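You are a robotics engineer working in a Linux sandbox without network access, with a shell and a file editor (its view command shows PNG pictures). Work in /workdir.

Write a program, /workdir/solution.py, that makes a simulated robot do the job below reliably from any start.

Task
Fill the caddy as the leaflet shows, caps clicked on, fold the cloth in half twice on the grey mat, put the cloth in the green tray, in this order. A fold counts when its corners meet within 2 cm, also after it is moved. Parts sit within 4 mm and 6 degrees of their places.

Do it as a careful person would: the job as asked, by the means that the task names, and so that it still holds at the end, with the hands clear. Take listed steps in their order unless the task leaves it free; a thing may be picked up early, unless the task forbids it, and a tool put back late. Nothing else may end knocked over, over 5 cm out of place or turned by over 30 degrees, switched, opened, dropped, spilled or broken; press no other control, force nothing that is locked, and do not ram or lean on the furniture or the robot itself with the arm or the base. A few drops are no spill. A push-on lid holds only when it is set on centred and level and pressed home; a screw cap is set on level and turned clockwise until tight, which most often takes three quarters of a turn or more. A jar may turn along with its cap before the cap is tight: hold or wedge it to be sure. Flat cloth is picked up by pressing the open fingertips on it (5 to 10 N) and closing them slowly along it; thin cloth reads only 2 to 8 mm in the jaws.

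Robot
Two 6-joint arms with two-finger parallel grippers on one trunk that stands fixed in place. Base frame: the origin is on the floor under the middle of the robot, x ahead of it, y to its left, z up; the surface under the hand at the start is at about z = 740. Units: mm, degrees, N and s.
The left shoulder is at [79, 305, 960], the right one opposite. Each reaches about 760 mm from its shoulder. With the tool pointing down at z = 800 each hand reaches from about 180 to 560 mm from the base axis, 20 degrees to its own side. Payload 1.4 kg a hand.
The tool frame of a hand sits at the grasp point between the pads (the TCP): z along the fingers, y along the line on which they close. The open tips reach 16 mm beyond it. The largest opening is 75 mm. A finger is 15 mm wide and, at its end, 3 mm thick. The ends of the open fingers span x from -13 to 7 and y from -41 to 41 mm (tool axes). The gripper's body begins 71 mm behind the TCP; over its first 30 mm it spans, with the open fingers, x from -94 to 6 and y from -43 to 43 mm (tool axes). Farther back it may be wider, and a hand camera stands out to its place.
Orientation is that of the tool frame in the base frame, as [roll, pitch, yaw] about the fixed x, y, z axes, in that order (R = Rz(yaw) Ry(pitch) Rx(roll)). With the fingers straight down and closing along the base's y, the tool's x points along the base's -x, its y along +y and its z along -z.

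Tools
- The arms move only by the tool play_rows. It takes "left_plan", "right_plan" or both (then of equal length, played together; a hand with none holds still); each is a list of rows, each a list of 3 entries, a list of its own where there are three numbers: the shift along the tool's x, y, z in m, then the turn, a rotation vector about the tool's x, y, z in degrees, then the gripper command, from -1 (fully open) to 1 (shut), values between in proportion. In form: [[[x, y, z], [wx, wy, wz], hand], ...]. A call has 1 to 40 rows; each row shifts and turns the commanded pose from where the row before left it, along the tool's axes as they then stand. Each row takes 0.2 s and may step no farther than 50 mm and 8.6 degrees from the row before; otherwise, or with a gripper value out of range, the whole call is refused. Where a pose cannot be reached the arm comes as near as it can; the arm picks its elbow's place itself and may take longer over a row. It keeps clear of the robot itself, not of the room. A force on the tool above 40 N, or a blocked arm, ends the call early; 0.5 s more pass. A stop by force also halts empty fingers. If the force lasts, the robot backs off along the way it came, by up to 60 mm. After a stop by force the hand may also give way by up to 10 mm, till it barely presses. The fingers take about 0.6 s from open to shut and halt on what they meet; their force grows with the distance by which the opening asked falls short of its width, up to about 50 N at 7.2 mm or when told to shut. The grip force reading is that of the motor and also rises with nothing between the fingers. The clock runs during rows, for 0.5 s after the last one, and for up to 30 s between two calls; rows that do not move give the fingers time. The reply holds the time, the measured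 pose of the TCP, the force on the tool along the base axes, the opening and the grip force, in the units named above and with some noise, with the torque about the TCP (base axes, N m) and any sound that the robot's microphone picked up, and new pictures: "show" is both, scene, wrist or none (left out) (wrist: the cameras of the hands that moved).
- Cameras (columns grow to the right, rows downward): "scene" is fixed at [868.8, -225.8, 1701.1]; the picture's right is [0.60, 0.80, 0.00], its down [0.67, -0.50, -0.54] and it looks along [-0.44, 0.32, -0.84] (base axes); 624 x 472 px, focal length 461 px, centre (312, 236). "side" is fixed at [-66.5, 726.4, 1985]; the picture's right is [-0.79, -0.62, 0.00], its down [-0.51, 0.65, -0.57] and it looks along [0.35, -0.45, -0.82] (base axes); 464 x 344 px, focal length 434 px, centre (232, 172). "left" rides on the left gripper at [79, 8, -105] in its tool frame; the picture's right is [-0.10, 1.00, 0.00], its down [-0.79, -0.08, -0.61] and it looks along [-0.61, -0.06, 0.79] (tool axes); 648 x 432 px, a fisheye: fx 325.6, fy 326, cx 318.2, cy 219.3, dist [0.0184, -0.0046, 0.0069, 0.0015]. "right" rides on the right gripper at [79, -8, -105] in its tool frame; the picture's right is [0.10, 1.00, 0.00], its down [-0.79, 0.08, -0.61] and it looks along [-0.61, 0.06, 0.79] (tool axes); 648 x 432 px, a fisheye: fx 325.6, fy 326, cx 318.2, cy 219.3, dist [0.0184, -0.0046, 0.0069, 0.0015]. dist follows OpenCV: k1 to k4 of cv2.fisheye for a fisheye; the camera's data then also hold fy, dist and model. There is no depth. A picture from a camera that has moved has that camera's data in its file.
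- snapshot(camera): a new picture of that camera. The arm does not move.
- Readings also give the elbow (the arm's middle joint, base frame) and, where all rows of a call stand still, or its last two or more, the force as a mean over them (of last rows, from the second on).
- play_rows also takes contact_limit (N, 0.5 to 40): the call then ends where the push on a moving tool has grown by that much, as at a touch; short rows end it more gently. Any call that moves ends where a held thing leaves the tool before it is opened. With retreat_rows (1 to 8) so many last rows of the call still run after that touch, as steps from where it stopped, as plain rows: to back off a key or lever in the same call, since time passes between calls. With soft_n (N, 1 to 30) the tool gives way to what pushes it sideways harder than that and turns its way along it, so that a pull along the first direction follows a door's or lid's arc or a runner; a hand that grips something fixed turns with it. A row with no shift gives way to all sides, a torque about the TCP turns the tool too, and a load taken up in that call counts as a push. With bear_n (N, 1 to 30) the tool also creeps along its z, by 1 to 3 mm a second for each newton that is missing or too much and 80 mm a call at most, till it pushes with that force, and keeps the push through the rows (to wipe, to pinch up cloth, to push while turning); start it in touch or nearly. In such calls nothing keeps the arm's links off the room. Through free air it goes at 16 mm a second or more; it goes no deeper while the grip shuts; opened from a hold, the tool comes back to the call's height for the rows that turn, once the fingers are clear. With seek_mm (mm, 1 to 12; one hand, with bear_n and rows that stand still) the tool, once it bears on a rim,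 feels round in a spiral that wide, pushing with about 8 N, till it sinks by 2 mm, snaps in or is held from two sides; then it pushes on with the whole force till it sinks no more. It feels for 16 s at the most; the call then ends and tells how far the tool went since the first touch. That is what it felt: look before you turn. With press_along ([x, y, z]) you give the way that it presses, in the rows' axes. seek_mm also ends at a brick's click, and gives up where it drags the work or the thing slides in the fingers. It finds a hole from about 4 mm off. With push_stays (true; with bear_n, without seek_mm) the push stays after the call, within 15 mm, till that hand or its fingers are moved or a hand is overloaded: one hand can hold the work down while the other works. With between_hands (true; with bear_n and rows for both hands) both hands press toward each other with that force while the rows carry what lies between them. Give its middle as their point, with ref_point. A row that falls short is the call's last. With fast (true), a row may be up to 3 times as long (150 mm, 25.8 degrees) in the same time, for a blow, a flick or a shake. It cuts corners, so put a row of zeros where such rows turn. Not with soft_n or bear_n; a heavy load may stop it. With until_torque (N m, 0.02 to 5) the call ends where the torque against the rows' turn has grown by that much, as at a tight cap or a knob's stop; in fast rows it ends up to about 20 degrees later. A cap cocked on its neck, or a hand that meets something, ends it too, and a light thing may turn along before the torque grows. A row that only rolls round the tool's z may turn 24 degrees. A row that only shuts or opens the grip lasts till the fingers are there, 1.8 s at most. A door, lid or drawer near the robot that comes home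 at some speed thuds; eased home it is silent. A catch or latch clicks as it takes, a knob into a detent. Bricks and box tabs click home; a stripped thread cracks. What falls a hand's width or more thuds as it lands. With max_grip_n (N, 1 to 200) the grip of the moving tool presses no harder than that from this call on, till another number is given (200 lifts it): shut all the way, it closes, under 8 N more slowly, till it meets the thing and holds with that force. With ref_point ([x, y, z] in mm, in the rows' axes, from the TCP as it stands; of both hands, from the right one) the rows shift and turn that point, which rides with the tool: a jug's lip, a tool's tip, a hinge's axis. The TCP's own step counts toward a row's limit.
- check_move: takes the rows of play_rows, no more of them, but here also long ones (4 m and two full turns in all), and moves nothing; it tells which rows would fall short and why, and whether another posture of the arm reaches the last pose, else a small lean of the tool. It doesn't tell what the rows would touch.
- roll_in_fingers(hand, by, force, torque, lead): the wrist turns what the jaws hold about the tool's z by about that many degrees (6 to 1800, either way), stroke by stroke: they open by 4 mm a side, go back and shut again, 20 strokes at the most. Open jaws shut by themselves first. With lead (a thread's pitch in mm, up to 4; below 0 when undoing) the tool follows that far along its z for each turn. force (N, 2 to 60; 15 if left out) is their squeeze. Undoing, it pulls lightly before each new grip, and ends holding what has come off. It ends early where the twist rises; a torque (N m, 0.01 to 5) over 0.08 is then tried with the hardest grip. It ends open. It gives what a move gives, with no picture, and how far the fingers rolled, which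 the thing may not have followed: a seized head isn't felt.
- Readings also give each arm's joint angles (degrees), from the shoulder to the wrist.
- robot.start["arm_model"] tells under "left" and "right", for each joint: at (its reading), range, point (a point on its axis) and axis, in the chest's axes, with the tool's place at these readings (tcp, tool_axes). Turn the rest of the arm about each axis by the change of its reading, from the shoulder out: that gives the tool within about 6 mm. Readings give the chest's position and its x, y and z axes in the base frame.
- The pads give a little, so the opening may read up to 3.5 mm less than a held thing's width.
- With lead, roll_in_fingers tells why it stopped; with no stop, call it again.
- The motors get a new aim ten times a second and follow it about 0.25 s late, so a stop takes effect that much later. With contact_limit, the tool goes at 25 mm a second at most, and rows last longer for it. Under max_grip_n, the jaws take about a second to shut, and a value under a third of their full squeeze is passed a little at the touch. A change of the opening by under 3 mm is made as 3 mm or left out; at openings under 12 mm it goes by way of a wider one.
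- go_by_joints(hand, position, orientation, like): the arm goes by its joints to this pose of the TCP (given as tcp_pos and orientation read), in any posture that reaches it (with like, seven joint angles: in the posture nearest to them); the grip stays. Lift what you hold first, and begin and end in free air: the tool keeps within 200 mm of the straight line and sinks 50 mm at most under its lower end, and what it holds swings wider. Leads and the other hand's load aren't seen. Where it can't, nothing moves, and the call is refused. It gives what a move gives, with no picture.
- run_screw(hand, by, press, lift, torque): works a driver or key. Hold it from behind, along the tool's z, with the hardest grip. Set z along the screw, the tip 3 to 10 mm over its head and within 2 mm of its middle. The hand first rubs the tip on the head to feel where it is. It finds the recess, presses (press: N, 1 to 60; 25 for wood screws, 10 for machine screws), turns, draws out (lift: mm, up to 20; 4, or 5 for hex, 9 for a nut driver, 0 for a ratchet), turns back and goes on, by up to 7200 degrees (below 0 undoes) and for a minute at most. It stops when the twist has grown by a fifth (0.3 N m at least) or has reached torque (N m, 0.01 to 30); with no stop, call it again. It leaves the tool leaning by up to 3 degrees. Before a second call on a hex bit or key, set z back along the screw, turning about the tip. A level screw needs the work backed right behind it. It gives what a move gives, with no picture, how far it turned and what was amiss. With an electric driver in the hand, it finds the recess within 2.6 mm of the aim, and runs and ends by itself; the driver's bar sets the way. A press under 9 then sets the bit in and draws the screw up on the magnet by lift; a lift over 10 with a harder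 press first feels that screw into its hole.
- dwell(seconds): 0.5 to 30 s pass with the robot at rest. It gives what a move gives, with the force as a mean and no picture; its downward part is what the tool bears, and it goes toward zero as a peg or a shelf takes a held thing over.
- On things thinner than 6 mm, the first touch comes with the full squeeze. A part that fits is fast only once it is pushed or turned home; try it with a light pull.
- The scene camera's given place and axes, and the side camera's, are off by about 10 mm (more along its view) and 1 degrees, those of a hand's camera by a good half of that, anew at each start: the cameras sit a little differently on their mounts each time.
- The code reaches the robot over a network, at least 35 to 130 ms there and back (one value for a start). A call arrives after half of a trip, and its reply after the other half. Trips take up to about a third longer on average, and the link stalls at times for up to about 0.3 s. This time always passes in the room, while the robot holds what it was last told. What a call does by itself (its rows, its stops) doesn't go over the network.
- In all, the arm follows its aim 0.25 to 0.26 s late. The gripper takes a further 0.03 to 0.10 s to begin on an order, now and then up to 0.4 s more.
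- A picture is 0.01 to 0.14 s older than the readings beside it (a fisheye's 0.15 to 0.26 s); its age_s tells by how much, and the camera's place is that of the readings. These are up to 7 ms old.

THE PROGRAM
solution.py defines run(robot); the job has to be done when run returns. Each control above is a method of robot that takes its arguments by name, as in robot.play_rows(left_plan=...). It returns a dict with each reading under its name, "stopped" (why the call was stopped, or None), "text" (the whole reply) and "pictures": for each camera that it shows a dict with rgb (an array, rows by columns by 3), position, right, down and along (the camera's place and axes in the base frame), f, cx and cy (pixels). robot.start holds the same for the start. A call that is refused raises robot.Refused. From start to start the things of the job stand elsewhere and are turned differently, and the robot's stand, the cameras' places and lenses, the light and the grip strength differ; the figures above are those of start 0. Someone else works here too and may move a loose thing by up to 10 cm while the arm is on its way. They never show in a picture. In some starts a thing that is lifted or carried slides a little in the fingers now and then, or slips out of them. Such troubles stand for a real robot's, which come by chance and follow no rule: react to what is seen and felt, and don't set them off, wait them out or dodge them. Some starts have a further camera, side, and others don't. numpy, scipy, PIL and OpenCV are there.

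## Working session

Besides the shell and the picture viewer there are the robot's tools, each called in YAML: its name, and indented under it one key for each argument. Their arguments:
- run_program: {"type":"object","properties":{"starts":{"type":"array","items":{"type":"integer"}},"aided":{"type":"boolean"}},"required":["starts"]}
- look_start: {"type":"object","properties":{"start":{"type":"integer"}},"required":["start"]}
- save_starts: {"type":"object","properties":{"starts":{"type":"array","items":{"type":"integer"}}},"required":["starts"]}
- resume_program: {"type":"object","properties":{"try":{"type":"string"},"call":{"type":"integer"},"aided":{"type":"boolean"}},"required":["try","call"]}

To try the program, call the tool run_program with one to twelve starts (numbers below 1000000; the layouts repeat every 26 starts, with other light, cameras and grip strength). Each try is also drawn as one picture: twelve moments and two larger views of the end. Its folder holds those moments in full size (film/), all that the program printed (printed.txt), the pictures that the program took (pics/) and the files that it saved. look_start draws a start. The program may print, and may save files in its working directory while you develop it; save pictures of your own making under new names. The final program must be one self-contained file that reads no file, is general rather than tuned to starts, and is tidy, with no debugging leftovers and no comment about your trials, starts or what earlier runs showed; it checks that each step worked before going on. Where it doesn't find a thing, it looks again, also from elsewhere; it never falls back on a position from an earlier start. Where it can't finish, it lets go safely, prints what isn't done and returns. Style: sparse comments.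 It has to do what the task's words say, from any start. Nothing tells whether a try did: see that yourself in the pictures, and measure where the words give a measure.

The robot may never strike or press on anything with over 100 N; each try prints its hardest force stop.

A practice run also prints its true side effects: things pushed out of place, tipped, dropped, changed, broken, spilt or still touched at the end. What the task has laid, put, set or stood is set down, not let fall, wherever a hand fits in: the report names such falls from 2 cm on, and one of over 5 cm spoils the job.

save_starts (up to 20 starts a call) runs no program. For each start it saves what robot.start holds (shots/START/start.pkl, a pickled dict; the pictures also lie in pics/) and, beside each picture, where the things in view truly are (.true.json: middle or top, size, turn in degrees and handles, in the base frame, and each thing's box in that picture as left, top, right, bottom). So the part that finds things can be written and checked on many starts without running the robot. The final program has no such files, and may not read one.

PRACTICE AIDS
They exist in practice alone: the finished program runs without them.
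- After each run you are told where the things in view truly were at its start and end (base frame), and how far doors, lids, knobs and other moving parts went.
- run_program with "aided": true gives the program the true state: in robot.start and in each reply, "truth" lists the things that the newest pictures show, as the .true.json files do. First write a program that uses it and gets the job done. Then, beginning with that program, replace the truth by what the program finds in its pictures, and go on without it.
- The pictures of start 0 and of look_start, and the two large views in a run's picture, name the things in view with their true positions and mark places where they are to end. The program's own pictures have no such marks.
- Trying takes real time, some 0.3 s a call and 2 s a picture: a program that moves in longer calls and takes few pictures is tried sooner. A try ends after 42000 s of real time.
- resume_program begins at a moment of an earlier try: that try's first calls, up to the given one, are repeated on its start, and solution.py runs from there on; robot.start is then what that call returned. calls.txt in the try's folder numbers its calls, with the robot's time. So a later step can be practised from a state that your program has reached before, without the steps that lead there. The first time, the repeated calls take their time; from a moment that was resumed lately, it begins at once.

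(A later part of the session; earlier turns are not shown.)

```bash
cd /workdir && cat > tmp/e.py <<'E'
from ed import *
f='src/j_hands.py'
sub(f,"if turned or 0 <= score < (.82 if thing.shape is ERASER else .65):","if turned or 0 <= score < .65:")
f='src/l_pinch.py'
sub(f,"""    def pat(self, arm, spot, out, force=3.5, shift=0 * UP):
        \"\"\"Presses the shut fingers on the cloth, and slides its top layer along.\"\"\"
        tool = self.posture(arm, spot, np.cross(UP, out), -1, [0], 8, 0, [40 * UP, shift], (0, -8, 8, -16, 16))
        self.hover(arm, tool, 0)
""","""    def pat(self, arm, spot, out, force=3.5, shift=0 * UP, skim=0.):
        \"\"\"Presses the shut fingers on the cloth, and slides its top layer along; first they may skim outward over it, to uncurl it.\"\"\"
        tool = self.posture(arm, spot, np.cross(UP, out), -1, [0], 8, 0, [40 * UP, shift - skim * out], (0, -8, 8, -16, 16))
        self.hover(arm, tool.shifted(-skim * out), 0)
        if skim:
            self.carry({arm: [tool.shifted(14 * UP - skim * out)]})
            self.settle(arm, (tool * Pose(TIP)).p + K('skim0', 10) * UP - skim * out, TIP, 1.5, 2)
            self.tell('skim0')  # dev
            self.carry({arm: [tool.shifted(K('skim1', 5) * UP)]}, 5, free=False)
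            self.tell('skim1')  # dev
""")
f='src/m_cloth.py'
sub(f,"""        self.excess = np.clip(self.even_up(self.peeler, corners[self.left], (ahead, left), K('in1', 11), K('close1', 8), 1), 0, 8)
""","""        top, _ = self.even_up(self.peeler, corners[self.left], (ahead, left), 11, K('close1', 8), 1)
        self.excess = np.clip(top + 11, 0, 8)
""")
sub(f,"""        self.even_up(self.right, target, (ahead, across), K('in2', -1) + self.excess / 2, K('close', 6), 3)
        self.stack = target, (ahead, across)
""","""        tips = self.even_up(self.right, target, (ahead, across), K('in2', -1) + self.excess / 2, K('close', 6), 3)
        self.stack = target + np.clip(np.mean(tips), -4, 1.5) * out, (ahead, across)
""")
sub(f,"""below; returns how much farther out it stays.\"\"\"
        out, shift = unit(sum(edges)), 0 * UP
""","""below.

        Returns how far beyond that corner the top layer and the outermost one then reach.\"\"\"
        out, tips = unit(sum(edges)), (-inset, 0)
""")
sub(f,"""                spare = max((outmost - corner) @ out - 6, 0) * (norm(outmost - top) > 8)
                shift = ways @ (corner + np.clip((top - corner) @ out, -inset - spare, -inset) * out - top)
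""","""                tips = ([top, outmost] - corner) @ out
                spare = max(tips[1] - 6, 0) * (norm(outmost - top) > 8)
                shift = ways @ (corner + np.clip(tips[0], -inset - spare, -inset) * out - top)
""")
sub(f,"        return -shift @ out\n","        return tips\n")
sub(f,"""            if self.straddle(arm, grip(spot, width), force):
""","""            if self.straddle(arm, grip(spot, width), force) and (arm.opening > TWO_PLIES or depth > 8):
""")
sub(f,"WALL = Pose","TWO_PLIES = 1.85\nWALL = Pose")
sub(f,"self.pat(self.right, corner - 20 * out + 3 * UP, out)","self.pat(self.right, corner - K('patat', 10) * out + 3 * UP, out, K('patf', 2.5), skim=K('skim', 32))")
E
PYTHONPATH=. python3 tmp/e.py; ./lg.sh 166_start84 '^eraser 0' 62 | cut -c1-2500; cat dev/cgo.py; ls runs/{166_start85,165_start27,165_start76,165_start48,166_start84}/ck*fold-again*
```

```text
eraser 0 385; refit eraser 0.98 moved [0.7 0.2 0.8] err [1 1.4 1.5] tilt 0; take left tilt 48 q5 -13 q6 13 cost 20 True; refit eraser 1.00 moved [0.6 -0.4 0] err [1.6 1 1.5] tilt 0; gripped 44.3 of 44.5 miss [1.5 -0.5 -0.3]; put cost 15 left tilt 49 q5 50 q6 -80; hold 0.93 [-1.8 0.7 -0.2] [0.1 0.8 -0.3] 44.3; unmoved? 0.40 / 0.40 [0.1 -0.3 0.1]; refit caddy 0.40 moved [0 -0.1 0] err [-0.4 0.2 -0.2] tilt 0; unmoved? 0.49 / 0.49 [0 0.1 -0.1]; refit caddy 0.49 moved [-0 0.1 -0] err [-0.5 0.3 -0.2] tilt 0; unmoved? 0.47 / 0.42 [-0.3 1.8 0]; refit caddy 0.47 moved [-0.3 0.2 -0.1] err [-0.7 0.5 -0.3] tilt 0; unmoved? 0.49 / 0.49 [0.9 -0.2 0.1]; refit caddy 0.49 moved [0.3 -0.2 0.2] err [-0.2 0.1 -0] tilt 0; unmoved? 0.68 / 0.70 [0.6 -0.6 -0.5]; refit caddy 0.70 moved [0.2 -0.4 -0] err [-0.3 0 0.5] tilt 0; put cost 21 left tilt 50 q5 50 q6 -80; hold 0.98 [-1.1 0.8 10.1] [-0.4 -6.1 0.6] 43.9; unmoved?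 0.52 / 0.60 [0.3 2.6 -0.9]; refit caddy 0.60 moved [-0.4 0.6 0.1] err [-0.7 0.7 0.6] tilt 0; hold 0.83 [-0.1 0.5 11] [-1.3 -6.1 1.9] 43.9; refit caddy 0.95 moved [-0.2 -0.1 -0.2] err [-1 0.6 0.5] tilt 0; miss [0.1 0.4 -2] skew 1.6; dip [-3.1 2.2 5.4] 3.8; dip [1.4 0.4 -1.5] 10.7; dip [1.2 0.6 -1.4] 10.7; lowered [-0.2 0.2 -3.6]; wall [0.9 -0.1 -0.9];eraser 1 448; refit caddy 0.88 moved [0.4 -0.5 0.7] err [-0.6 0.1 1.2] tilt 0; seated? [0.9 -0.6 1.2] tilt 0.7 eraser 1.00 moved [0.9 -0.6 1.2] err [1 1 0.9] tilt 0;checkpoint 450 eraser;bottle 0 450; refit bottle 1.00 moved [-0.8 -0.3 0] err [-0.9 0.6 0.9] tilt 0; take left tilt 19 q5 10 q6 -33 cost 11 True; refit bottle 0.99 moved [-0.5 -0.4 0.3] err [-1.5 0.2 1.2] tilt 0; gripped 36.0 of 36.5 miss [0.8 -0.6 -0.2]; put cost 7 left tilt 18 q5 -5 q6 17; hold 0.92 [0.5 0.8 0.1] [0.2 -0.9 -0.1] 36.0; refit caddy 0.70 moved [-1.2 -0.4 -0] err [-1.8 -0.3 1.2] tilt 0; hold 0.67 [-0 0.9 0.4] [-0 -0.8 0] 36.0; refit caddy 0.87 moved [0.2 -1.5 -0.7] err [-1.6 -1.8 0.5] tilt 0; miss [-0.9 -1 -0.4] skew 0.5; dip [-0.8 3.5 14.6] 5.1; dip [3.2 0.2 12.7] 7.3; dip [2.4 0.1 10.6] 9.3; lowered [0.9 -0.1 8.5]; lowered [-1 1.2 2.7];bottle 1 478; refit caddy 0.82 moved [0.3 3.1 -0] err [-1.2 1.3 0.5] tilt 0; seated? [-2 -0.6 1.7] tilt 0.5 bottle 0.73 moved [-2 -0.7 1.7] err [-1 1.9 0.3] tilt 0;checkpoint 480 bottle;eraser 0 480; unmoved? 0.68 / 0.69 [1 -0.7 0]; refit caddy 0.69 moved [1 -0.5 0.1] err [-0.3 0.8 0.5] tilt 0; seated? [0.6 -0.3 1.3] tilt 3.0 eraser 1.00 moved [-0.3 0.3 0.1] err [1 2 0.4] tilt 0;checkpoint 482 eraser;checkpoint 
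def run(robot):
    robot = Rec(robot); t0 = time.time(); S = os.getcwd().split('start')[-1].split('_')[0]; f = '/workdir/tmp/cal/%s.pkl' % S
    try:
        pick_variant(); THICK.update(K('thick', {})); PRESS.update(K('press', {}))
        if robot.start['clock'] > 1: b = restore(Folder, robot); b.__dict__.setdefault('snaps', 0)
        elif os.path.exists(f):
            b = Folder.__new__(Folder); b.__dict__.update(undump(f, robot)); b.__dict__.setdefault('snaps', 0)
            for a in b.arms: a.lead[:] = 0; a.grip = -1.; a.read(robot.start); a.order = a.q.copy()
            b.park(b.right); b.park(b.left)
        else: b = Folder(robot); b.calibrate(); dump(b.__dict__, f)
        if not b.things:
            b.furnish()
            if b.bottle.pose.p[1] < b.mat.p[1] + 275 or S == "5": b.find(b.caddy); b.place(b.bottle); b.park(b.left); b.park(b.right); log('CLEARED')
        b.fixtures[0] = box(-2000, 2000, -2000, 2000, 0, TABLE + 22); stage = getattr(b, 'stage', 0)
        for k, name in enumerate(K('steps', ['fold_once', 'fold_again', 'stow'])):
            if k < stage: continue
            getattr(b, name)(); b.park(b.left); b.park(b.right); b.shot(name); b.tell(name.upper()); b.stage = k + 1; checkpoint(b, name.replace('_', '-'))
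    except Stuck as e: log('STUCK', e, *[f.name for f in traceback.extract_tb(e.__traceback__)][2:])
    except Exception: print(traceback.format_exc()[-300:]); log(traceback.format_exc())
    print('calls', robot.n, 'real %.0f' % (time.time() - t0))
runs/165_start27/ck_787_fold-again_1367.2.pkl
runs/165_start48/ck_554_fold-again_1053.9.pkl
runs/165_start76/ck_527_fold-again_1031.8.pkl
runs/166_start84/ck_670_fold-again_1314.1.pkl
runs/166_start85/ck_604_fold-again_1092.6.pkl
```

```bash
cd /workdir && cat > dev/fl.py <<'E'
def _load(f):
    f = open(f, 'rb'); L = []
    while True:
        try: L.append(pickle.load(f))
        except EOFError: return L
def run(robot):
    robot = Rec(robot); t0 = time.time()
    try:
        pick_variant(); best = []
        for d in open('/workdir/tmp/from').read().split():
            L = _load(f'/workdir/runs/{d}/log.pkl')
            best += [(abs(r['clock'] - robot.start['clock']) / 10 + norm(np.subtract(r['right_tcp_pos'], robot.start['right_tcp_pos'])), d, n) for n, _, _, r in L if 'right_tcp_pos' in r]
        _, d, n = min(best); log('from', d, n)
        for k, _, _, r in _load(f'/workdir/runs/{d}/log.pkl')[:n + 1]: robot.truth.update({t['name']: t for t in r.get('truth') or []})
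        b = Job.__new__(Job); b.__dict__.update(undump(glob.glob(f'/workdir/runs/{d}/ck*fold-again*')[0], robot)); robot.n = n; b.views = {}
        S = [s for s in _load(f'/workdir/runs/{d}/states.pkl') if s[0] <= n][-1]; b.tray.pose = Pose(*S[3]['tray'][:2])
        for a in b.arms:
            if int(d[:3]) < 165: s, w = drift(a.offsets); f = SHOULDER[a.side]; a.base = a.base * (Pose(f + s, turn(np.degrees(w))) * Pose(-f)).inv()
            a.lead[:] = 0; a.read(robot.start); a.order = a.q.copy(); a.grip = jaw(a.opening)
        b.right.order = inverse('right', *_commanded(d, n))
        out = b.tray_place().R @ heading(-45); b.turned = b.tray_place().R
        b.tell('freed'); b.flatten(level(b.tip(b.right), TABLE + 4), out); b.tell('STOW', None, b.watch(b.right, level(b.corners()[2])))
    except Stuck as e: log('STUCK', e, *[f.name for f in traceback.extract_tb(e.__traceback__)][1:])
    except Exception: print(traceback.format_exc()[-300:]); log(traceback.format_exc())
    print('calls', robot.n, 'real %.0f' % (time.time() - t0))
def _commanded(d, n):
    L = _load(f'/workdir/runs/{d}/log.pkl'); P = Pose(*pose_of(L[0][3], 'right'))
    for k, name, kw, r in L[1:n + 1]:
        for p, w, g in kw.get('right_plan', []): P = P * Pose(1000 * np.array(p), turn(np.array(w)))
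        if r.get('stopped') and 'right_plan' in kw: P = Pose(*pose_of(r, 'right'))
    return P.p, P.R
E
./var.sh "166_start85 165_start27 165_start76 165_start48 163_start53 163_start61 164_start59 163_start57 164_start49 164_start51" "[{}]" dbg cdbg fl; for r in $(cat tmp/from); do echo $r $(grep "^freed" runs/$r/out.txt | tail -1 | awk '{print $2}'); done
```

```text
166_start85 640
165_start27 819
165_start76 562
165_start48 586
163_start53 209
163_start61 165
164_start59 629
163_start57 176
164_start49 691
164_start51 553
```

resume_program:
  try: "163_start53"
  call: 209
  aided: true

```text
start 53: the program ran to its end; ended at 462 s after 12 calls; force stops 0; side effects: none; picture: runs/167_start53/film.png
truly, at the start (base frame, mm): marker caddy middle [689.0, 77.0, 763.0], turned -174.0 degrees; black marker middle [473.0, 147.0, 755.0], turned -90.0 degrees; blue marker middle [473.0, 235.0, 755.0], turned -90.0 degrees; red marker middle [473.0, 105.0, 755.0], turned -90.0 degrees; green marker middle [473.0, 191.0, 755.0], turned -90.0 degrees; board eraser middle [657.0, 225.0, 755.0], turned -103.0 degrees; board spray bottle middle [375.0, -120.0, 798.0], turned -109.0 degrees; black marker cap middle [454.0, 25.0, 750.0], turned 161.0 degrees; blue marker cap middle [392.0, -14.0, 750.0], turned -91.0 degrees; red marker cap middle [631.0, -65.0, 752.0], turned -139.0 degrees; green marker cap middle [362.0, 231.0, 750.0], turned 118.0 degrees; cloth middle [613.0, -254.0, 744.0], its own corners [[433.0, -133.0, 743.0], [491.0, -433.0, 743.0], [792.0, -370.0, 741.0], [738.0, -86.0, 743.0]], 99% lying open; grey mat top [584.0, -255.0, 742.0], turned -90.0 degrees; tray top [654.0, -588.0, 744.0], turned -84.0 degrees
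truly, at the end (base frame, mm): marker caddy middle [689.0, 77.0, 763.0], turned -174.0 degrees; black marker middle [473.0, 147.0, 755.0], turned -90.0 degrees; blue marker middle [473.0, 235.0, 755.0], turned -90.0 degrees; red marker middle [473.0, 105.0, 755.0], turned -90.0 degrees; green marker middle [473.0, 191.0, 755.0], turned -90.0 degrees; board eraser middle [657.0, 225.0, 755.0], turned -103.0 degrees; board spray bottle middle [625.0, 92.0, 804.0], turned -67.0 degrees; black marker cap middle [454.0, 25.0, 750.0], turned 161.0 degrees; blue marker cap middle [392.0, -14.0, 750.0], turned -91.0 degrees; red marker cap middle [634.0, -64.0, 752.0], turned 21.0 degrees; green marker cap middle [362.0, 231.0, 750.0], turned 118.0 degrees; cloth middle [477.0, -583.0, 750.0], its own corners [[504.0, -677.0, 750.0], [505.0, -670.0, 746.0], [492.0, -680.0, 745.0], [504.0, -660.0, 775.0]], 26% lying open; grey mat top [584.0, -255.0, 742.0], turned -90.0 degrees; tray top [471.0, -581.0, 744.0], turned -114.0 degrees; green tray middle [471.0, -581.0, 755.0], turned -114.0 degrees; blue charging module middle [659.0, -740.0, 762.0], turned -87.0 degrees
calls 221 real 14
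```

resume_program:
  try: "163_start61"
  call: 165
  aided: true

```text
start 61: the program ran to its end; ended at 418 s after 30 calls; force stops 0; side effects: none; picture: runs/168_start61/film.png
truly, at the start (base frame, mm): marker caddy middle [582.0, 322.0, 763.0], turned 65.0 degrees; black marker middle [373.0, 397.0, 755.0], turned -90.0 degrees; blue marker middle [373.0, 485.0, 755.0], turned -90.0 degrees; red marker middle [373.0, 355.0, 755.0], turned -90.0 degrees; green marker middle [373.0, 441.0, 755.0], turned -90.0 degrees; board eraser middle [562.0, 470.0, 755.0], turned -5.0 degrees; board spray bottle middle [333.0, 272.0, 798.0], turned -104.0 degrees; black marker cap middle [276.0, 460.0, 750.0], turned 119.0 degrees; blue marker cap middle [436.0, 239.0, 750.0], turned 45.0 degrees; red marker cap middle [266.0, 327.0, 750.0], turned -142.0 degrees; green marker cap middle [263.0, 205.0, 750.0], turned -49.0 degrees; cloth middle [459.0, -14.0, 744.0], its own corners [[303.0, 136.0, 743.0], [307.0, -169.0, 743.0], [615.0, -159.0, 743.0], [611.0, 129.0, 743.0]], 100% lying open; grey mat top [484.0, -5.0, 742.0], turned -90.0 degrees; tray top [659.0, -333.0, 744.0], turned -99.0 degrees
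truly, at the end (base frame, mm): marker caddy middle [582.0, 322.0, 763.0], turned 65.0 degrees; black marker middle [373.0, 397.0, 755.0], turned -90.0 degrees; blue marker middle [373.0, 485.0, 755.0], turned -90.0 degrees; red marker middle [373.0, 355.0, 755.0], turned -90.0 degrees; green marker middle [373.0, 441.0, 755.0], turned -90.0 degrees; board eraser middle [562.0, 470.0, 755.0], turned -5.0 degrees; board spray bottle middle [333.0, 272.0, 798.0], turned -104.0 degrees; black marker cap middle [276.0, 460.0, 750.0], turned 119.0 degrees; blue marker cap middle [436.0, 239.0, 750.0], turned 45.0 degrees; red marker cap middle [266.0, 327.0, 750.0], turned -142.0 degrees; green marker cap middle [263.0, 205.0, 750.0], turned -49.0 degrees; cloth middle [624.0, -339.0, 749.0], its own corners [[688.0, -419.0, 747.0], [680.0, -397.0, 747.0], [687.0, -402.0, 745.0], [694.0, -403.0, 754.0]], 27% lying open; grey mat top [484.0, -5.0, 742.0], turned -90.0 degrees; tray top [618.0, -320.0, 744.0], turned -91.0 degrees; green tray middle [618.0, -320.0, 755.0], turned -91.0 degrees; blue charging module middle [559.0, -490.0, 762.0], turned -87.0 degrees
calls 195 real 58
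```

```bash
cd /workdir; for d in runs/16[78]_*; do echo == $d; stat -c %y $d/solution.py; sed 's/  */ /g' $d/out.txt | cut -c1-120; done
```

```text
== runs/167_start53
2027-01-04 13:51:24.575419487 +0000
VARIANT {}
from 163_start53 209
freed 209 c3 52,-410, 33| 10, 8, 5| 8, 14, 1| 3, 23, 30| SPREAD 38 xy 23 top 33 75.2 28.0 
aslant 215 c3 52,-410, 33| 10, 8, 5| 8, 14, 1| 3, 23, 30| SPREAD 38 xy 23 top 33 75.2 75.2 
 height 13 [ 1. 2. 6. 31.]
above 218 c3 52,-410, 33| 10, 8, 5| 8, 14, 1| 3, 23, 30| SPREAD 38 xy 23 top 33 75.2 75.2 
 c23 [7. 8.] outmost [7. 9.] top [-7. 15.] [-14. 18.]
STOW 221 c3 52,-410, 33| 10, 8, 5| 8, 14, 1| 3, 23, 30| SPREAD 38 xy 23 top 33 75.2 75.2 
== runs/168_start61
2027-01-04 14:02:24.697451690 +0000
VARIANT {}
from 163_start61 165
freed 165 c3 223,-363, 27| -3, 2, 25| -6, -1, 1| -6, 20, 24| SPREAD 32 xy 21 top 28 74.9 27.7 
aslant 171 c3 223,-363, 27| -3, 2, 25| -6, -1, 1| -6, 20, 24| SPREAD 32 xy 21 top 28 74.9 74.9 
 height 23 [ 1. 2. 26. 25.]
skim0 176 c3 222,-365, 22| -6, 1, 25| -7, -2, 2| -7, 18, 19| SPREAD 27 xy 20 top 28 74.9 0.0 
skim1 177 c3 236,-379, 20| 2, -12, 23| -5, -3, 0| 6, 3, 17| SPREAD 26 xy 16 top 26 74.9 0.0 
patted 183 c3 237,-382, 12| 1, -17, 2| -7, 5, 2| 7, -1, 9| SPREAD 23 xy 23 top 22 74.9 0.0 
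aslant 189 c3 237,-382, 12| 1, -17, 2| -7, 5, 2| 7, -1, 9| SPREAD 23 xy 23 top 22 74.9 74.9 
above 192 c3 237,-382, 12| 1, -17, 2| -7, 5, 2| 7, -1, 9| SPREAD 23 xy 23 top 22 74.9 74.9 
 c23 [17. -6.] outmost [19. -8.] top [5. 2.] [6. 4.]
STOW 195 c3 237,-382, 12| 1, -17, 2| -7, 5, 2| 7, -1, 9| SPREAD 23 xy 23 top 22 74.9 74.9 
```

```bash
cd /workdir && cat > t141.py <<'E'
from off import *
import re
R=[]
for d in sorted(glob.glob('runs/16[3-6]_start*')):
    t=open(d+'/out.txt').read();run=d[5:]
    if '\nfreed' not in t or '\naslant' not in t: continue
    b=bench(run,'fold-again');n=int(re.search(r'\nfreed +(\d+)',t)[1]);a=int(re.search(r'\naslant +(\d+)',t)[1]);T={}
    for k,_,_,r in load(d+'/log.pkl'):
        T.update({x['name']:x for x in r.get('truth') or []})
        if k==n-1: b.right.read(r);spot=level(b.tip(b.right),TABLE+4)
        if k==n: break
    C=np.roll(to_world(b.mat,T).carry(np.array(T['cloth']['own_corners'],float)),-b.c0,0)[[2,1,0,3]]
    looks=[s[0] for s in load(d+'/states.pkl')];V=[replay(run,b,c) for c in (looks[looks.index(a)-1],a)]
    out=b.tray_place().R@heading(-45);F=np.array([out,np.cross(UP,out),UP]);edges=rot(2,np.array([45,-45]))@out
    f=lambda p,n=2:'  --   ' if p is None else ','.join('%3d'%round(x) for x in (F@(p-spot))[:n])
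    om=[cloth_corner([v],spot+20*out,*edges,spot[2],70) for v in V];tp=[top_corner(v,level(om[1],spot[2]),out,40) for v in V]
    sl=[(spot-v.pose.p)@F.T[:,:2]/(v.pose.p-spot)[2] for v in V]
    R.append((max(norm(p-q) for p,q in combinations(C,2)),'%-8s'%run.replace('_start','.'),'|'.join(f(c,3) for c in C),' om',f(om[0]),f(om[1]),' top',f(tp[0]),f(tp[1]),' sl %.1f %.1f'%(sl[0][0],sl[1][0])))
for r in sorted(R): print(round(r[0]),*r[1:])
E
python3 t141.py
```

```text
Traceback (most recent call last):
  File "/workdir/t141.py", line 16, in <module>
    om=[cloth_corner([v],spot+20*out,*edges,spot[2],70) for v in V];tp=[top_corner(v,level(om[1],spot[2]),out,40) for v in V]
        ~~~~~~~~~~~~^^^^^^^^^^^^^^^^^^^^^^^^^^^^^^^^^^^
  File "/workdir/lib.py", line 1968, in cloth_corner
    layers = tint(grid.layers(views, z), 'cloth')
                  ~~~~~~~~~~~^^^^^^^^^^
  File "/workdir/lib.py", line 522, in layers
    layers.append(np.where(sample(view.clear, uv)[..., None] > 0, sample(view.colour, uv), np.nan))
                                                                         ^^^^^^^^^^^
  File "/workdir/lib.py", line 450, in colour
    level = max((self.white() / self.lens.cast).max(), .65 * self.lens.level)
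                                                             ^^^^^^^^^^^^^^^
AttributeError: 'Lens' object has no attribute 'level'
```

```bash
cd /workdir && sed -i 's/^R=\[\]/R=[];Lens.level=170./' t141.py && python3 t141.py
```

```text
8 164.68     1,  0,  3|  2,  2,  5| -2,  2,  8| -1,  1, 11  om  14,  2  -1,  5  top   3,  2  -4,  5  sl 1.0 0.1
8 165.59     3,  1,  1|  4,  0,  3|  1,  1,  5| -2,  2,  7  om   9,  3   3, -1  top  -1,  3  -3,  1  sl 1.0 0.0
9 165.73     2,  0,  6|  8,  0, 10|  1, -3,  8|  0,  0, 11  om  20,  2   8,  0  top   7,  0   0,  0  sl 1.0 -0.0
9 166.82     5, -3,  1|  5, -2,  5|  2, -1,  6|  2, -2,  9  om  18, -3   5, -2  top   3,  0   0,  0  sl 1.1 -0.0
9 165.38    13,  6, 11|  6,  9, 10| 14,  6, 14|  9,  7, 16  om  51, -4  14,  4  top  38, -5   3,  5  sl 1.0 0.0
9 165.1025   2, -2,  1|  3, -1,  8|  2, -1, 10| -1,  2,  9  om  13, -1   3,  0  top   0,  0  -5,  4  sl 1.0 0.0
10 165.66     3,  2,  1|  4,  0,  7|  5,  1,  9|  6,  5, 10  om  16,  3   8,  3  top   6,  3   4,  3  sl 1.0 0.1
10 163.65     2,  1,  1|  0,  1,  7|  1,  2,  9|  1,  2, 11  om  11,  4   1,  2  top   1,  4  -1,  2  sl 1.0 0.0
10 164.71     4,  0,  1|  6, -1,  9|  4, -1,  9|  5,  2, 11  om  18,  2   8, -1  top   8,  2   3,  2  sl 1.0 -0.0
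11 164.64     4,  4, 10|  5, -1, 17|  5,  0, 20|  2,  3, 20  om  29,  2   6, -1  top  17,  1  -1,  2  sl 1.0 0.0
11 165.51    -2,  2,  4| -9,  5,  5|  1,  6,  7| -1,  8, 12  om  15, 10   1,  6  top   4, 11  -2,  7  sl 1.0 0.0
11 163.75     3, -2,  1|  5, -3,  5| 10,  1,  9|  6,  1, 11  om  18,  1   8,  3  top   8,  1   4,  3  sl 1.0 0.1
11 165.77     3, -1,  1|  6, -1,  9|  6,  1, 10|  4,  3, 11  om  16,  3   8,  1  top   6,  2   3,  2  sl 1.0 0.1
11 166.86     2, -2,  1|  3, -1,  7|  6,  1, 10|  6,  0, 11  om  18,  2   6,  2  top   7,  2   4,  1  sl 0.9 0.0
13 166.83     0,  4,  1| -1,  5,  3| -9,  1,  5|-11,  3,  7  om   3,  5  -1,  4  top  -7,  5 -11,  3  sl 1.0 0.0
13 163.52     2, 16,  9|  0, 10, 16|  1, 11, 21|  1, 13, 22  om  24, 11   4, 12  top  13, 11  -1, 12  sl 1.0 0.0
14 163.72     0,  1,  1|  0,  1,  7|  7,  2, 11|  1,  1, 15  om  20,  3   7,  1  top   8,  4   1, -1  sl 1.0 0.0
14 166.79    -2, -7,  1|  2,-12,  1|  6, -8, 13|  0, -3, 12  om  17, -7   6, -9  top   7, -6  -2, -4  sl 1.0 -0.0
15 166.89     4, -2,  1|  4, -2, 14|  4,  0, 15|  5,  1, 16  om  23,  4   7, -1  top  13,  3   4,  1  sl 1.0 0.0
16 163.58     4,  1,  5|  6,  1, 16|  6,  5, 18|  7,  6, 20  om  29,  6  12,  2  top  19,  6   5,  4  sl 1.0 0.0
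17 164.76    11,  0, 10|  7, 13,  1| 16, 10, 11| 10, 14,  9  om  41,  0  16,  9  top  25, -6   4, 12  sl 1.0 0.1
17 166.80     3,  1,  1|  3,  1,  9|  7, -3,  2|  2,  1, 17  om  23,  2   7, -2  top  12,  0   0,  2  sl 1.0 0.0
17 166.87     1,  4, 10|  3, -1, 10| 10, -4, 18| -3,  7, 20  om  32, -2  12, -3  top  11,  9  -3,  6  sl 1.0 0.2
17 165.49     3,  0, 10|  0,  1, 23| -8,  3, 14|-12,  5, 16  om  23,  4   4, -1  top  -2,  5 -35,-21  sl 1.0 0.1
18 163.67    -1, -6,  1| -1, -1, 14| -5,  0, 17| -4,  5, 15  om  17, -1   2, -2  top   2,  3  -9,  3  sl 1.0 -0.0
18 165.48     5,  4, 12|  3,  2, 21|  7, -2, 28|  3,  3, 30  om  41,  2  10,  1  top  29,  3   3,  4  sl 1.0 0.1
19 163.59    -2, -3,  1| -7,  4,  6|  8, -1, 16|  0,  6,  8  om  22, -2   6, -3  top   8, -2  -6,  2  sl 1.0 0.1
19 165.44     6, -2, 10|  5, -1, 16|  5,  1, 17|  1, -2, 28  om  35,  0  10,  0  top  23, -1   5, -1  sl 1.0 0.1
20 164.69     3, -6, 11|-12,  6, 18| -1, -3, 12| -5,  2, 28  om  26,  3   2, -4  top  14,  3  -6, -6  sl 1.0 0.0
22 164.51     1,  0,  1|  0,  0,  8| 12, -6, 19|  2,  2, 12  om  30, -6  11, -6  top   2, -7  -2,  3  sl 1.0 0.0
24 163.57    -7, -1,  1| -6,  1, 14|  6, -1,  9| -3,  4, 24  om  25,  5   6, -1  top  12,  4 -10,  6  sl 1.0 -0.0
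24 164.1025  -2,-10, 12|-14,-28,  2| -5,-10, 13| -5, -9, 13  om  12, -4   0,  0  top   1, -4  -3,  0  sl 1.0 -0.0
27 165.76     2,  2, 12|  8,-10, 13|  8, -6, 16|-13,-13, 29  om  32, -4   9, -8  top  16,  3  -8,  4  sl 1.0 -0.0
28 166.85     0,  0,  8| -4, -1, 12|  2,  1, 17|-15, 13, 28  om  25,  7   2,  1  top   2, 13 -13, 11  sl 1.0 0.0
32 163.61     0,  0,  1| -4, -5,  2| -4, -1, 26|-19, 10, 25  om  25,  0  -4,  2  top  -2, 10 -22, 12  sl 1.1 0.1
33 163.54    -1,  4, 13|-15, 15,  7| 10, -5,  1| -7, 17, 17  om  26,  8   9, -5  top   5,  6 -18,  1  sl 1.0 0.0
34 165.27     1, -7,  1| -1, -3,  1| -1,  2, 21|-14, 16, 20  om  26,  3   4, -3  top  14,  2 -16, 19  sl 1.0 0.0
35 164.59     4, -3,  1|-12,  1, 23|  5, -3, 24| -5,  3, 34  om  39, -1   7, -4  top  21,  2  -6,  3  sl 1.0 0.0
36 164.49    -1, -7,  1|-10, 16, 21|  8, -8,  1|  0,  3, 15  om  24,  7   9, -4  top -34,-31  -4,  5  sl 1.0 0.1
38 163.53    -4,-11,  1| -9,  4,  2| -3,  1,  6|-18,  7, 31  om  21,  1   3, -4  top   2, -1 -16, 10  sl 1.0 -0.0
54 166.84     1, -3, 10| -1,-10, 13|-53,-11, 12|-51, -5, 12  om  13, -7   0, -8  top -49, -3 -52,-11  sl 1.0 -0.0
108 163.55   -101,  2,  1|-97,  0,  3|  6,  6, 18|-19,  8, 15  om  21,  7   5,  7  top  -9,  1 -21, 10  sl 1.0 0.0
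```

```bash
cd /workdir && cat > tmp/e.py <<'E'
from ed import *
f='src/m_cloth.py'
block(f,"    def tips(self","    def stow(self",'''    def tips(self, corner, edges):
        """How high the corners stand, and how far the top one lies from the outermost; from two pictures."""
        out = unit(sum(edges))
        views = [self.watch(self.right, corner, offset) for offset in (170 * (UP - out), 200 * UP)]
        aslant, above = [cloth_corner([view], corner + 20 * out, *edges, corner[2], 70) for view in views]
        self.tell('aslant', None, views[0])  # dev
        if above is None:
            raise Stuck('the corners were not seen')
        aslant, top = corner + 60 * out if aslant is None else aslant, top_corner(views[1], corner, out, 32)
        slopes = [(tip - view.pose.p) @ out / (view.pose.p - corner)[2] for tip, view in zip((aslant, above), views)]
        return (above - aslant) @ out / (slopes[1] - slopes[0]), 0 * UP if top is None else level(top - above, 0)

    def flatten(self, corner, out):
        """Smooths the corners if they stand up or have parted, and evens them up."""
        edges = rot(2, np.array([45, -45])) @ out
        height, lag = self.tips(corner, edges)
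        log('    height %.0f lag %.0f' % (height, norm(lag)), (self.corners()[[2, 1, 0, 3], 2] - corner[2]).round())  # dev
        if height > K('stand', 18) or norm(lag) > K('lag', 16):
            aside = (lag - lag @ out * out) / 3
            self.pat(self.right, corner + aside - K('patat', 10) * out + 3 * UP, out, K('patf', 2.5), skim=K('skim', 32))
            self.tell('patted')  # dev
            height, lag = self.tips(corner, edges)
            log('    height %.0f lag %.0f' % (height, norm(lag)), (self.corners()[[2, 1, 0, 3], 2] - corner[2]).round())  # dev
        if norm(lag) > 12:
            self.even_up(self.right, corner, edges, K('in3', 2), K('close3', 7), 3)

''')
E
PYTHONPATH=. python3 tmp/e.py; grep -c "def stow" src/m_cloth.py; ./var.sh "$(cat tmp/from)" "[{}]" dbg cdbg fl
```

```text
1
```

resume_program:
  try: "163_start53"
  call: 209
  aided: true

```text
start 53: the program ran to its end; ended at 493 s after 31 calls; force stops 0; side effects: none; picture: runs/169_start53/film.png
truly, at the start (base frame, mm): marker caddy middle [689.0, 77.0, 763.0], turned -174.0 degrees; black marker middle [473.0, 147.0, 755.0], turned -90.0 degrees; blue marker middle [473.0, 235.0, 755.0], turned -90.0 degrees; red marker middle [473.0, 105.0, 755.0], turned -90.0 degrees; green marker middle [473.0, 191.0, 755.0], turned -90.0 degrees; board eraser middle [657.0, 225.0, 755.0], turned -103.0 degrees; board spray bottle middle [375.0, -120.0, 798.0], turned -109.0 degrees; black marker cap middle [454.0, 25.0, 750.0], turned 161.0 degrees; blue marker cap middle [392.0, -14.0, 750.0], turned -91.0 degrees; red marker cap middle [631.0, -65.0, 752.0], turned -139.0 degrees; green marker cap middle [362.0, 231.0, 750.0], turned 118.0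 degrees; cloth middle [613.0, -254.0, 744.0], its own corners [[433.0, -133.0, 743.0], [491.0, -433.0, 743.0], [792.0, -370.0, 741.0], [738.0, -86.0, 743.0]], 99% lying open; grey mat top [584.0, -255.0, 742.0], turned -90.0 degrees; tray top [654.0, -588.0, 744.0], turned -84.0 degrees
truly, at the end (base frame, mm): marker caddy middle [689.0, 77.0, 763.0], turned -174.0 degrees; black marker middle [473.0, 147.0, 755.0], turned -90.0 degrees; blue marker middle [473.0, 235.0, 755.0], turned -90.0 degrees; red marker middle [473.0, 105.0, 755.0], turned -90.0 degrees; green marker middle [473.0, 191.0, 755.0], turned -90.0 degrees; board eraser middle [657.0, 225.0, 755.0], turned -103.0 degrees; board spray bottle middle [625.0, 92.0, 804.0], turned -67.0 degrees; black marker cap middle [454.0, 25.0, 750.0], turned 161.0 degrees; blue marker cap middle [392.0, -14.0, 750.0], turned -91.0 degrees; red marker cap middle [634.0, -64.0, 752.0], turned 21.0 degrees; green marker cap middle [362.0, 231.0, 750.0], turned 118.0 degrees; cloth middle [477.0, -584.0, 750.0], its own corners [[482.0, -687.0, 750.0], [506.0, -671.0, 746.0], [492.0, -681.0, 745.0], [502.0, -673.0, 766.0]], 27% lying open; grey mat top [584.0, -255.0, 742.0], turned -90.0 degrees; tray top [471.0, -581.0, 744.0], turned -114.0 degrees; green tray middle [471.0, -581.0, 755.0], turned -114.0 degrees; blue charging module middle [659.0, -740.0, 762.0], turned -87.0 degrees
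calls 240 real 62
```

resume_program:
  try: "163_start61"
  call: 165
  aided: true

```text
start 61: the program ran to its end; ended at 447 s after 49 calls; force stops 0; side effects: none; picture: runs/170_start61/film.png
truly, at the start (base frame, mm): marker caddy middle [582.0, 322.0, 763.0], turned 65.0 degrees; black marker middle [373.0, 397.0, 755.0], turned -90.0 degrees; blue marker middle [373.0, 485.0, 755.0], turned -90.0 degrees; red marker middle [373.0, 355.0, 755.0], turned -90.0 degrees; green marker middle [373.0, 441.0, 755.0], turned -90.0 degrees; board eraser middle [562.0, 470.0, 755.0], turned -5.0 degrees; board spray bottle middle [333.0, 272.0, 798.0], turned -104.0 degrees; black marker cap middle [276.0, 460.0, 750.0], turned 119.0 degrees; blue marker cap middle [436.0, 239.0, 750.0], turned 45.0 degrees; red marker cap middle [266.0, 327.0, 750.0], turned -142.0 degrees; green marker cap middle [263.0, 205.0, 750.0], turned -49.0 degrees; cloth middle [459.0, -14.0, 744.0], its own corners [[303.0, 136.0, 743.0], [307.0, -169.0, 743.0], [615.0, -159.0, 743.0], [611.0, 129.0, 743.0]], 100% lying open; grey mat top [484.0, -5.0, 742.0], turned -90.0 degrees; tray top [659.0, -333.0, 744.0], turned -99.0 degrees
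truly, at the end (base frame, mm): marker caddy middle [582.0, 322.0, 763.0], turned 65.0 degrees; black marker middle [373.0, 397.0, 755.0], turned -90.0 degrees; blue marker middle [373.0, 485.0, 755.0], turned -90.0 degrees; red marker middle [373.0, 355.0, 755.0], turned -90.0 degrees; green marker middle [373.0, 441.0, 755.0], turned -90.0 degrees; board eraser middle [562.0, 470.0, 755.0], turned -5.0 degrees; board spray bottle middle [333.0, 272.0, 798.0], turned -104.0 degrees; black marker cap middle [276.0, 460.0, 750.0], turned 119.0 degrees; blue marker cap middle [436.0, 239.0, 750.0], turned 45.0 degrees; red marker cap middle [266.0, 327.0, 750.0], turned -142.0 degrees; green marker cap middle [263.0, 205.0, 750.0], turned -49.0 degrees; cloth middle [621.0, -337.0, 749.0], its own corners [[687.0, -415.0, 759.0], [676.0, -396.0, 747.0], [687.0, -403.0, 745.0], [690.0, -402.0, 756.0]], 27% lying open; grey mat top [484.0, -5.0, 742.0], turned -90.0 degrees; tray top [618.0, -320.0, 744.0], turned -91.0 degrees; blue charging module middle [559.0, -490.0, 762.0], turned -87.0 degrees; black breaker module middle [639.0, -565.0, 763.0], turned -93.0 degrees
calls 214 real 101
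```

```bash
cd /workdir; for d in runs/{169,170}_*; do echo == $d; sed 's/  */ /g' $d/out.txt | cut -c1-120; done
```

```text
== runs/169_start53
VARIANT {}
from 163_start53 209
freed 209 c3 52,-410, 33| 10, 8, 5| 8, 14, 1| 3, 23, 30| SPREAD 38 xy 23 top 33 75.2 28.0 
aslant 215 c3 52,-410, 33| 10, 8, 5| 8, 14, 1| 3, 23, 30| SPREAD 38 xy 23 top 33 75.2 75.2 
 height 15 lag 23 [ 1. 2. 6. 31.]
skim0 220 c3 49,-409, 32| 9, 7, 3| 8, 14, 2| 0, 23, 29| SPREAD 37 xy 23 top 32 75.2 0.0 
skim1 221 c3 56,-429, 23| 2, -6, 1| 8, 14, 0| 9, 4, 20| SPREAD 23 xy 21 top 28 75.2 0.0 
patted 228 c3 54,-423, 24| -7, -10, 5| 9, 15, 1| 6, 11, 21| SPREAD 29 xy 29 top 29 75.2 0.0 
aslant 234 c3 54,-423, 24| -7, -10, 5| 9, 15, 1| 6, 11, 21| SPREAD 29 xy 29 top 29 75.2 74.4 
 height 15 lag 36 [ 1. 2. 6. 22.]
above 237 c3 54,-423, 24| -7, -10, 5| 9, 15, 1| 6, 11, 21| SPREAD 29 xy 29 top 29 75.2 74.4 
 c23 [ 2. 12.] outmost [7. 5.] top [-4. 7.] [-4. 12.]
STOW 240 c3 54,-423, 24| -7, -10, 5| 9, 15, 1| 6, 11, 21| SPREAD 29 xy 29 top 29 75.2 74.4 
== runs/170_start61
VARIANT {}
from 163_start61 165
freed 165 c3 223,-363, 27| -3, 2, 25| -6, -1, 1| -6, 20, 24| SPREAD 32 xy 21 top 28 74.9 27.7 
aslant 171 c3 223,-363, 27| -3, 2, 25| -6, -1, 1| -6, 20, 24| SPREAD 32 xy 21 top 28 74.9 74.9 
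 height 24 lag 20 [ 1. 2. 26. 25.]
skim0 176 c3 222,-364, 23| -4, 2, 25| -7, -2, 1| -7, 19, 20| SPREAD 28 xy 21 top 28 74.9 0.0 
skim1 177 c3 237,-380, 23| 1, -10, 24| -6, -3, 0| 7, 2, 20| SPREAD 26 xy 14 top 28 74.9 0.0 
patted 186 c3 238,-383, 11| 0, -16, 8| -9, 7, 2| 8, -2, 8| SPREAD 25 xy 25 top 23 74.9 0.0 
aslant 192 c3 238,-383, 11| 0, -16, 8| -9, 7, 2| 8, -2, 8| SPREAD 25 xy 25 top 23 74.9 74.9 
 height 14 lag 17 [1. 3. 9. 9.]
above 195 c3 238,-383, 11| 0, -16, 8| -9, 7, 2| 8, -2, 8| SPREAD 25 xy 25 top 23 74.9 74.9 
 c23 [-0. -2.] outmost [17. -4.] top [4. 6.] [7. 4.]
above 211 c3 233,-382, 14| 0, -12, 14| -11, 7, 2| 3, 1, 11| SPREAD 25 xy 22 top 25 74.9 74.9 
 c23 [-1. -1.] outmost [15. -9.] top [ 1. -0.] [1. 3.]
STOW 214 c3 233,-382, 14| 0, -12, 14| -11, 7, 2| 3, 1, 11| SPREAD 25 xy 22 top 25 74.9 74.9 
```

```bash
cd /workdir && wc -l src/*.py && cat var.sh && ls runs | tail -5 && df -h . | tail -1 && free -m
```

```text
   110 src/a_kin.py
   109 src/b_shapes.py
   148 src/c_arm.py
   184 src/d_view.py
   156 src/e_calib.py
   238 src/f_things.py
   146 src/g_motion.py
   107 src/h_survey.py
   196 src/i_plan.py
   348 src/j_hands.py
   165 src/k_caddy.py
   239 src/l_pinch.py
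   400 src/m_cloth.py
    39 src/n_run.py
  2585 total
#!/bin/bash
# var.sh FROM 'variants' builds...
echo "$1" > tmp/from; echo "$2" > tmp/variants; rm -rf tmp/lock; mkdir tmp/lock; shift 2; python3 build.py "$@"
166_start89
167_start53
168_start61
169_start53
170_start61
/dev/vda        252G   56G   26G  69% /
               total        used        free      shared  buff/cache   available
Mem:            3984         407        2640          13        1200        3577
Swap:              0           0           0
```

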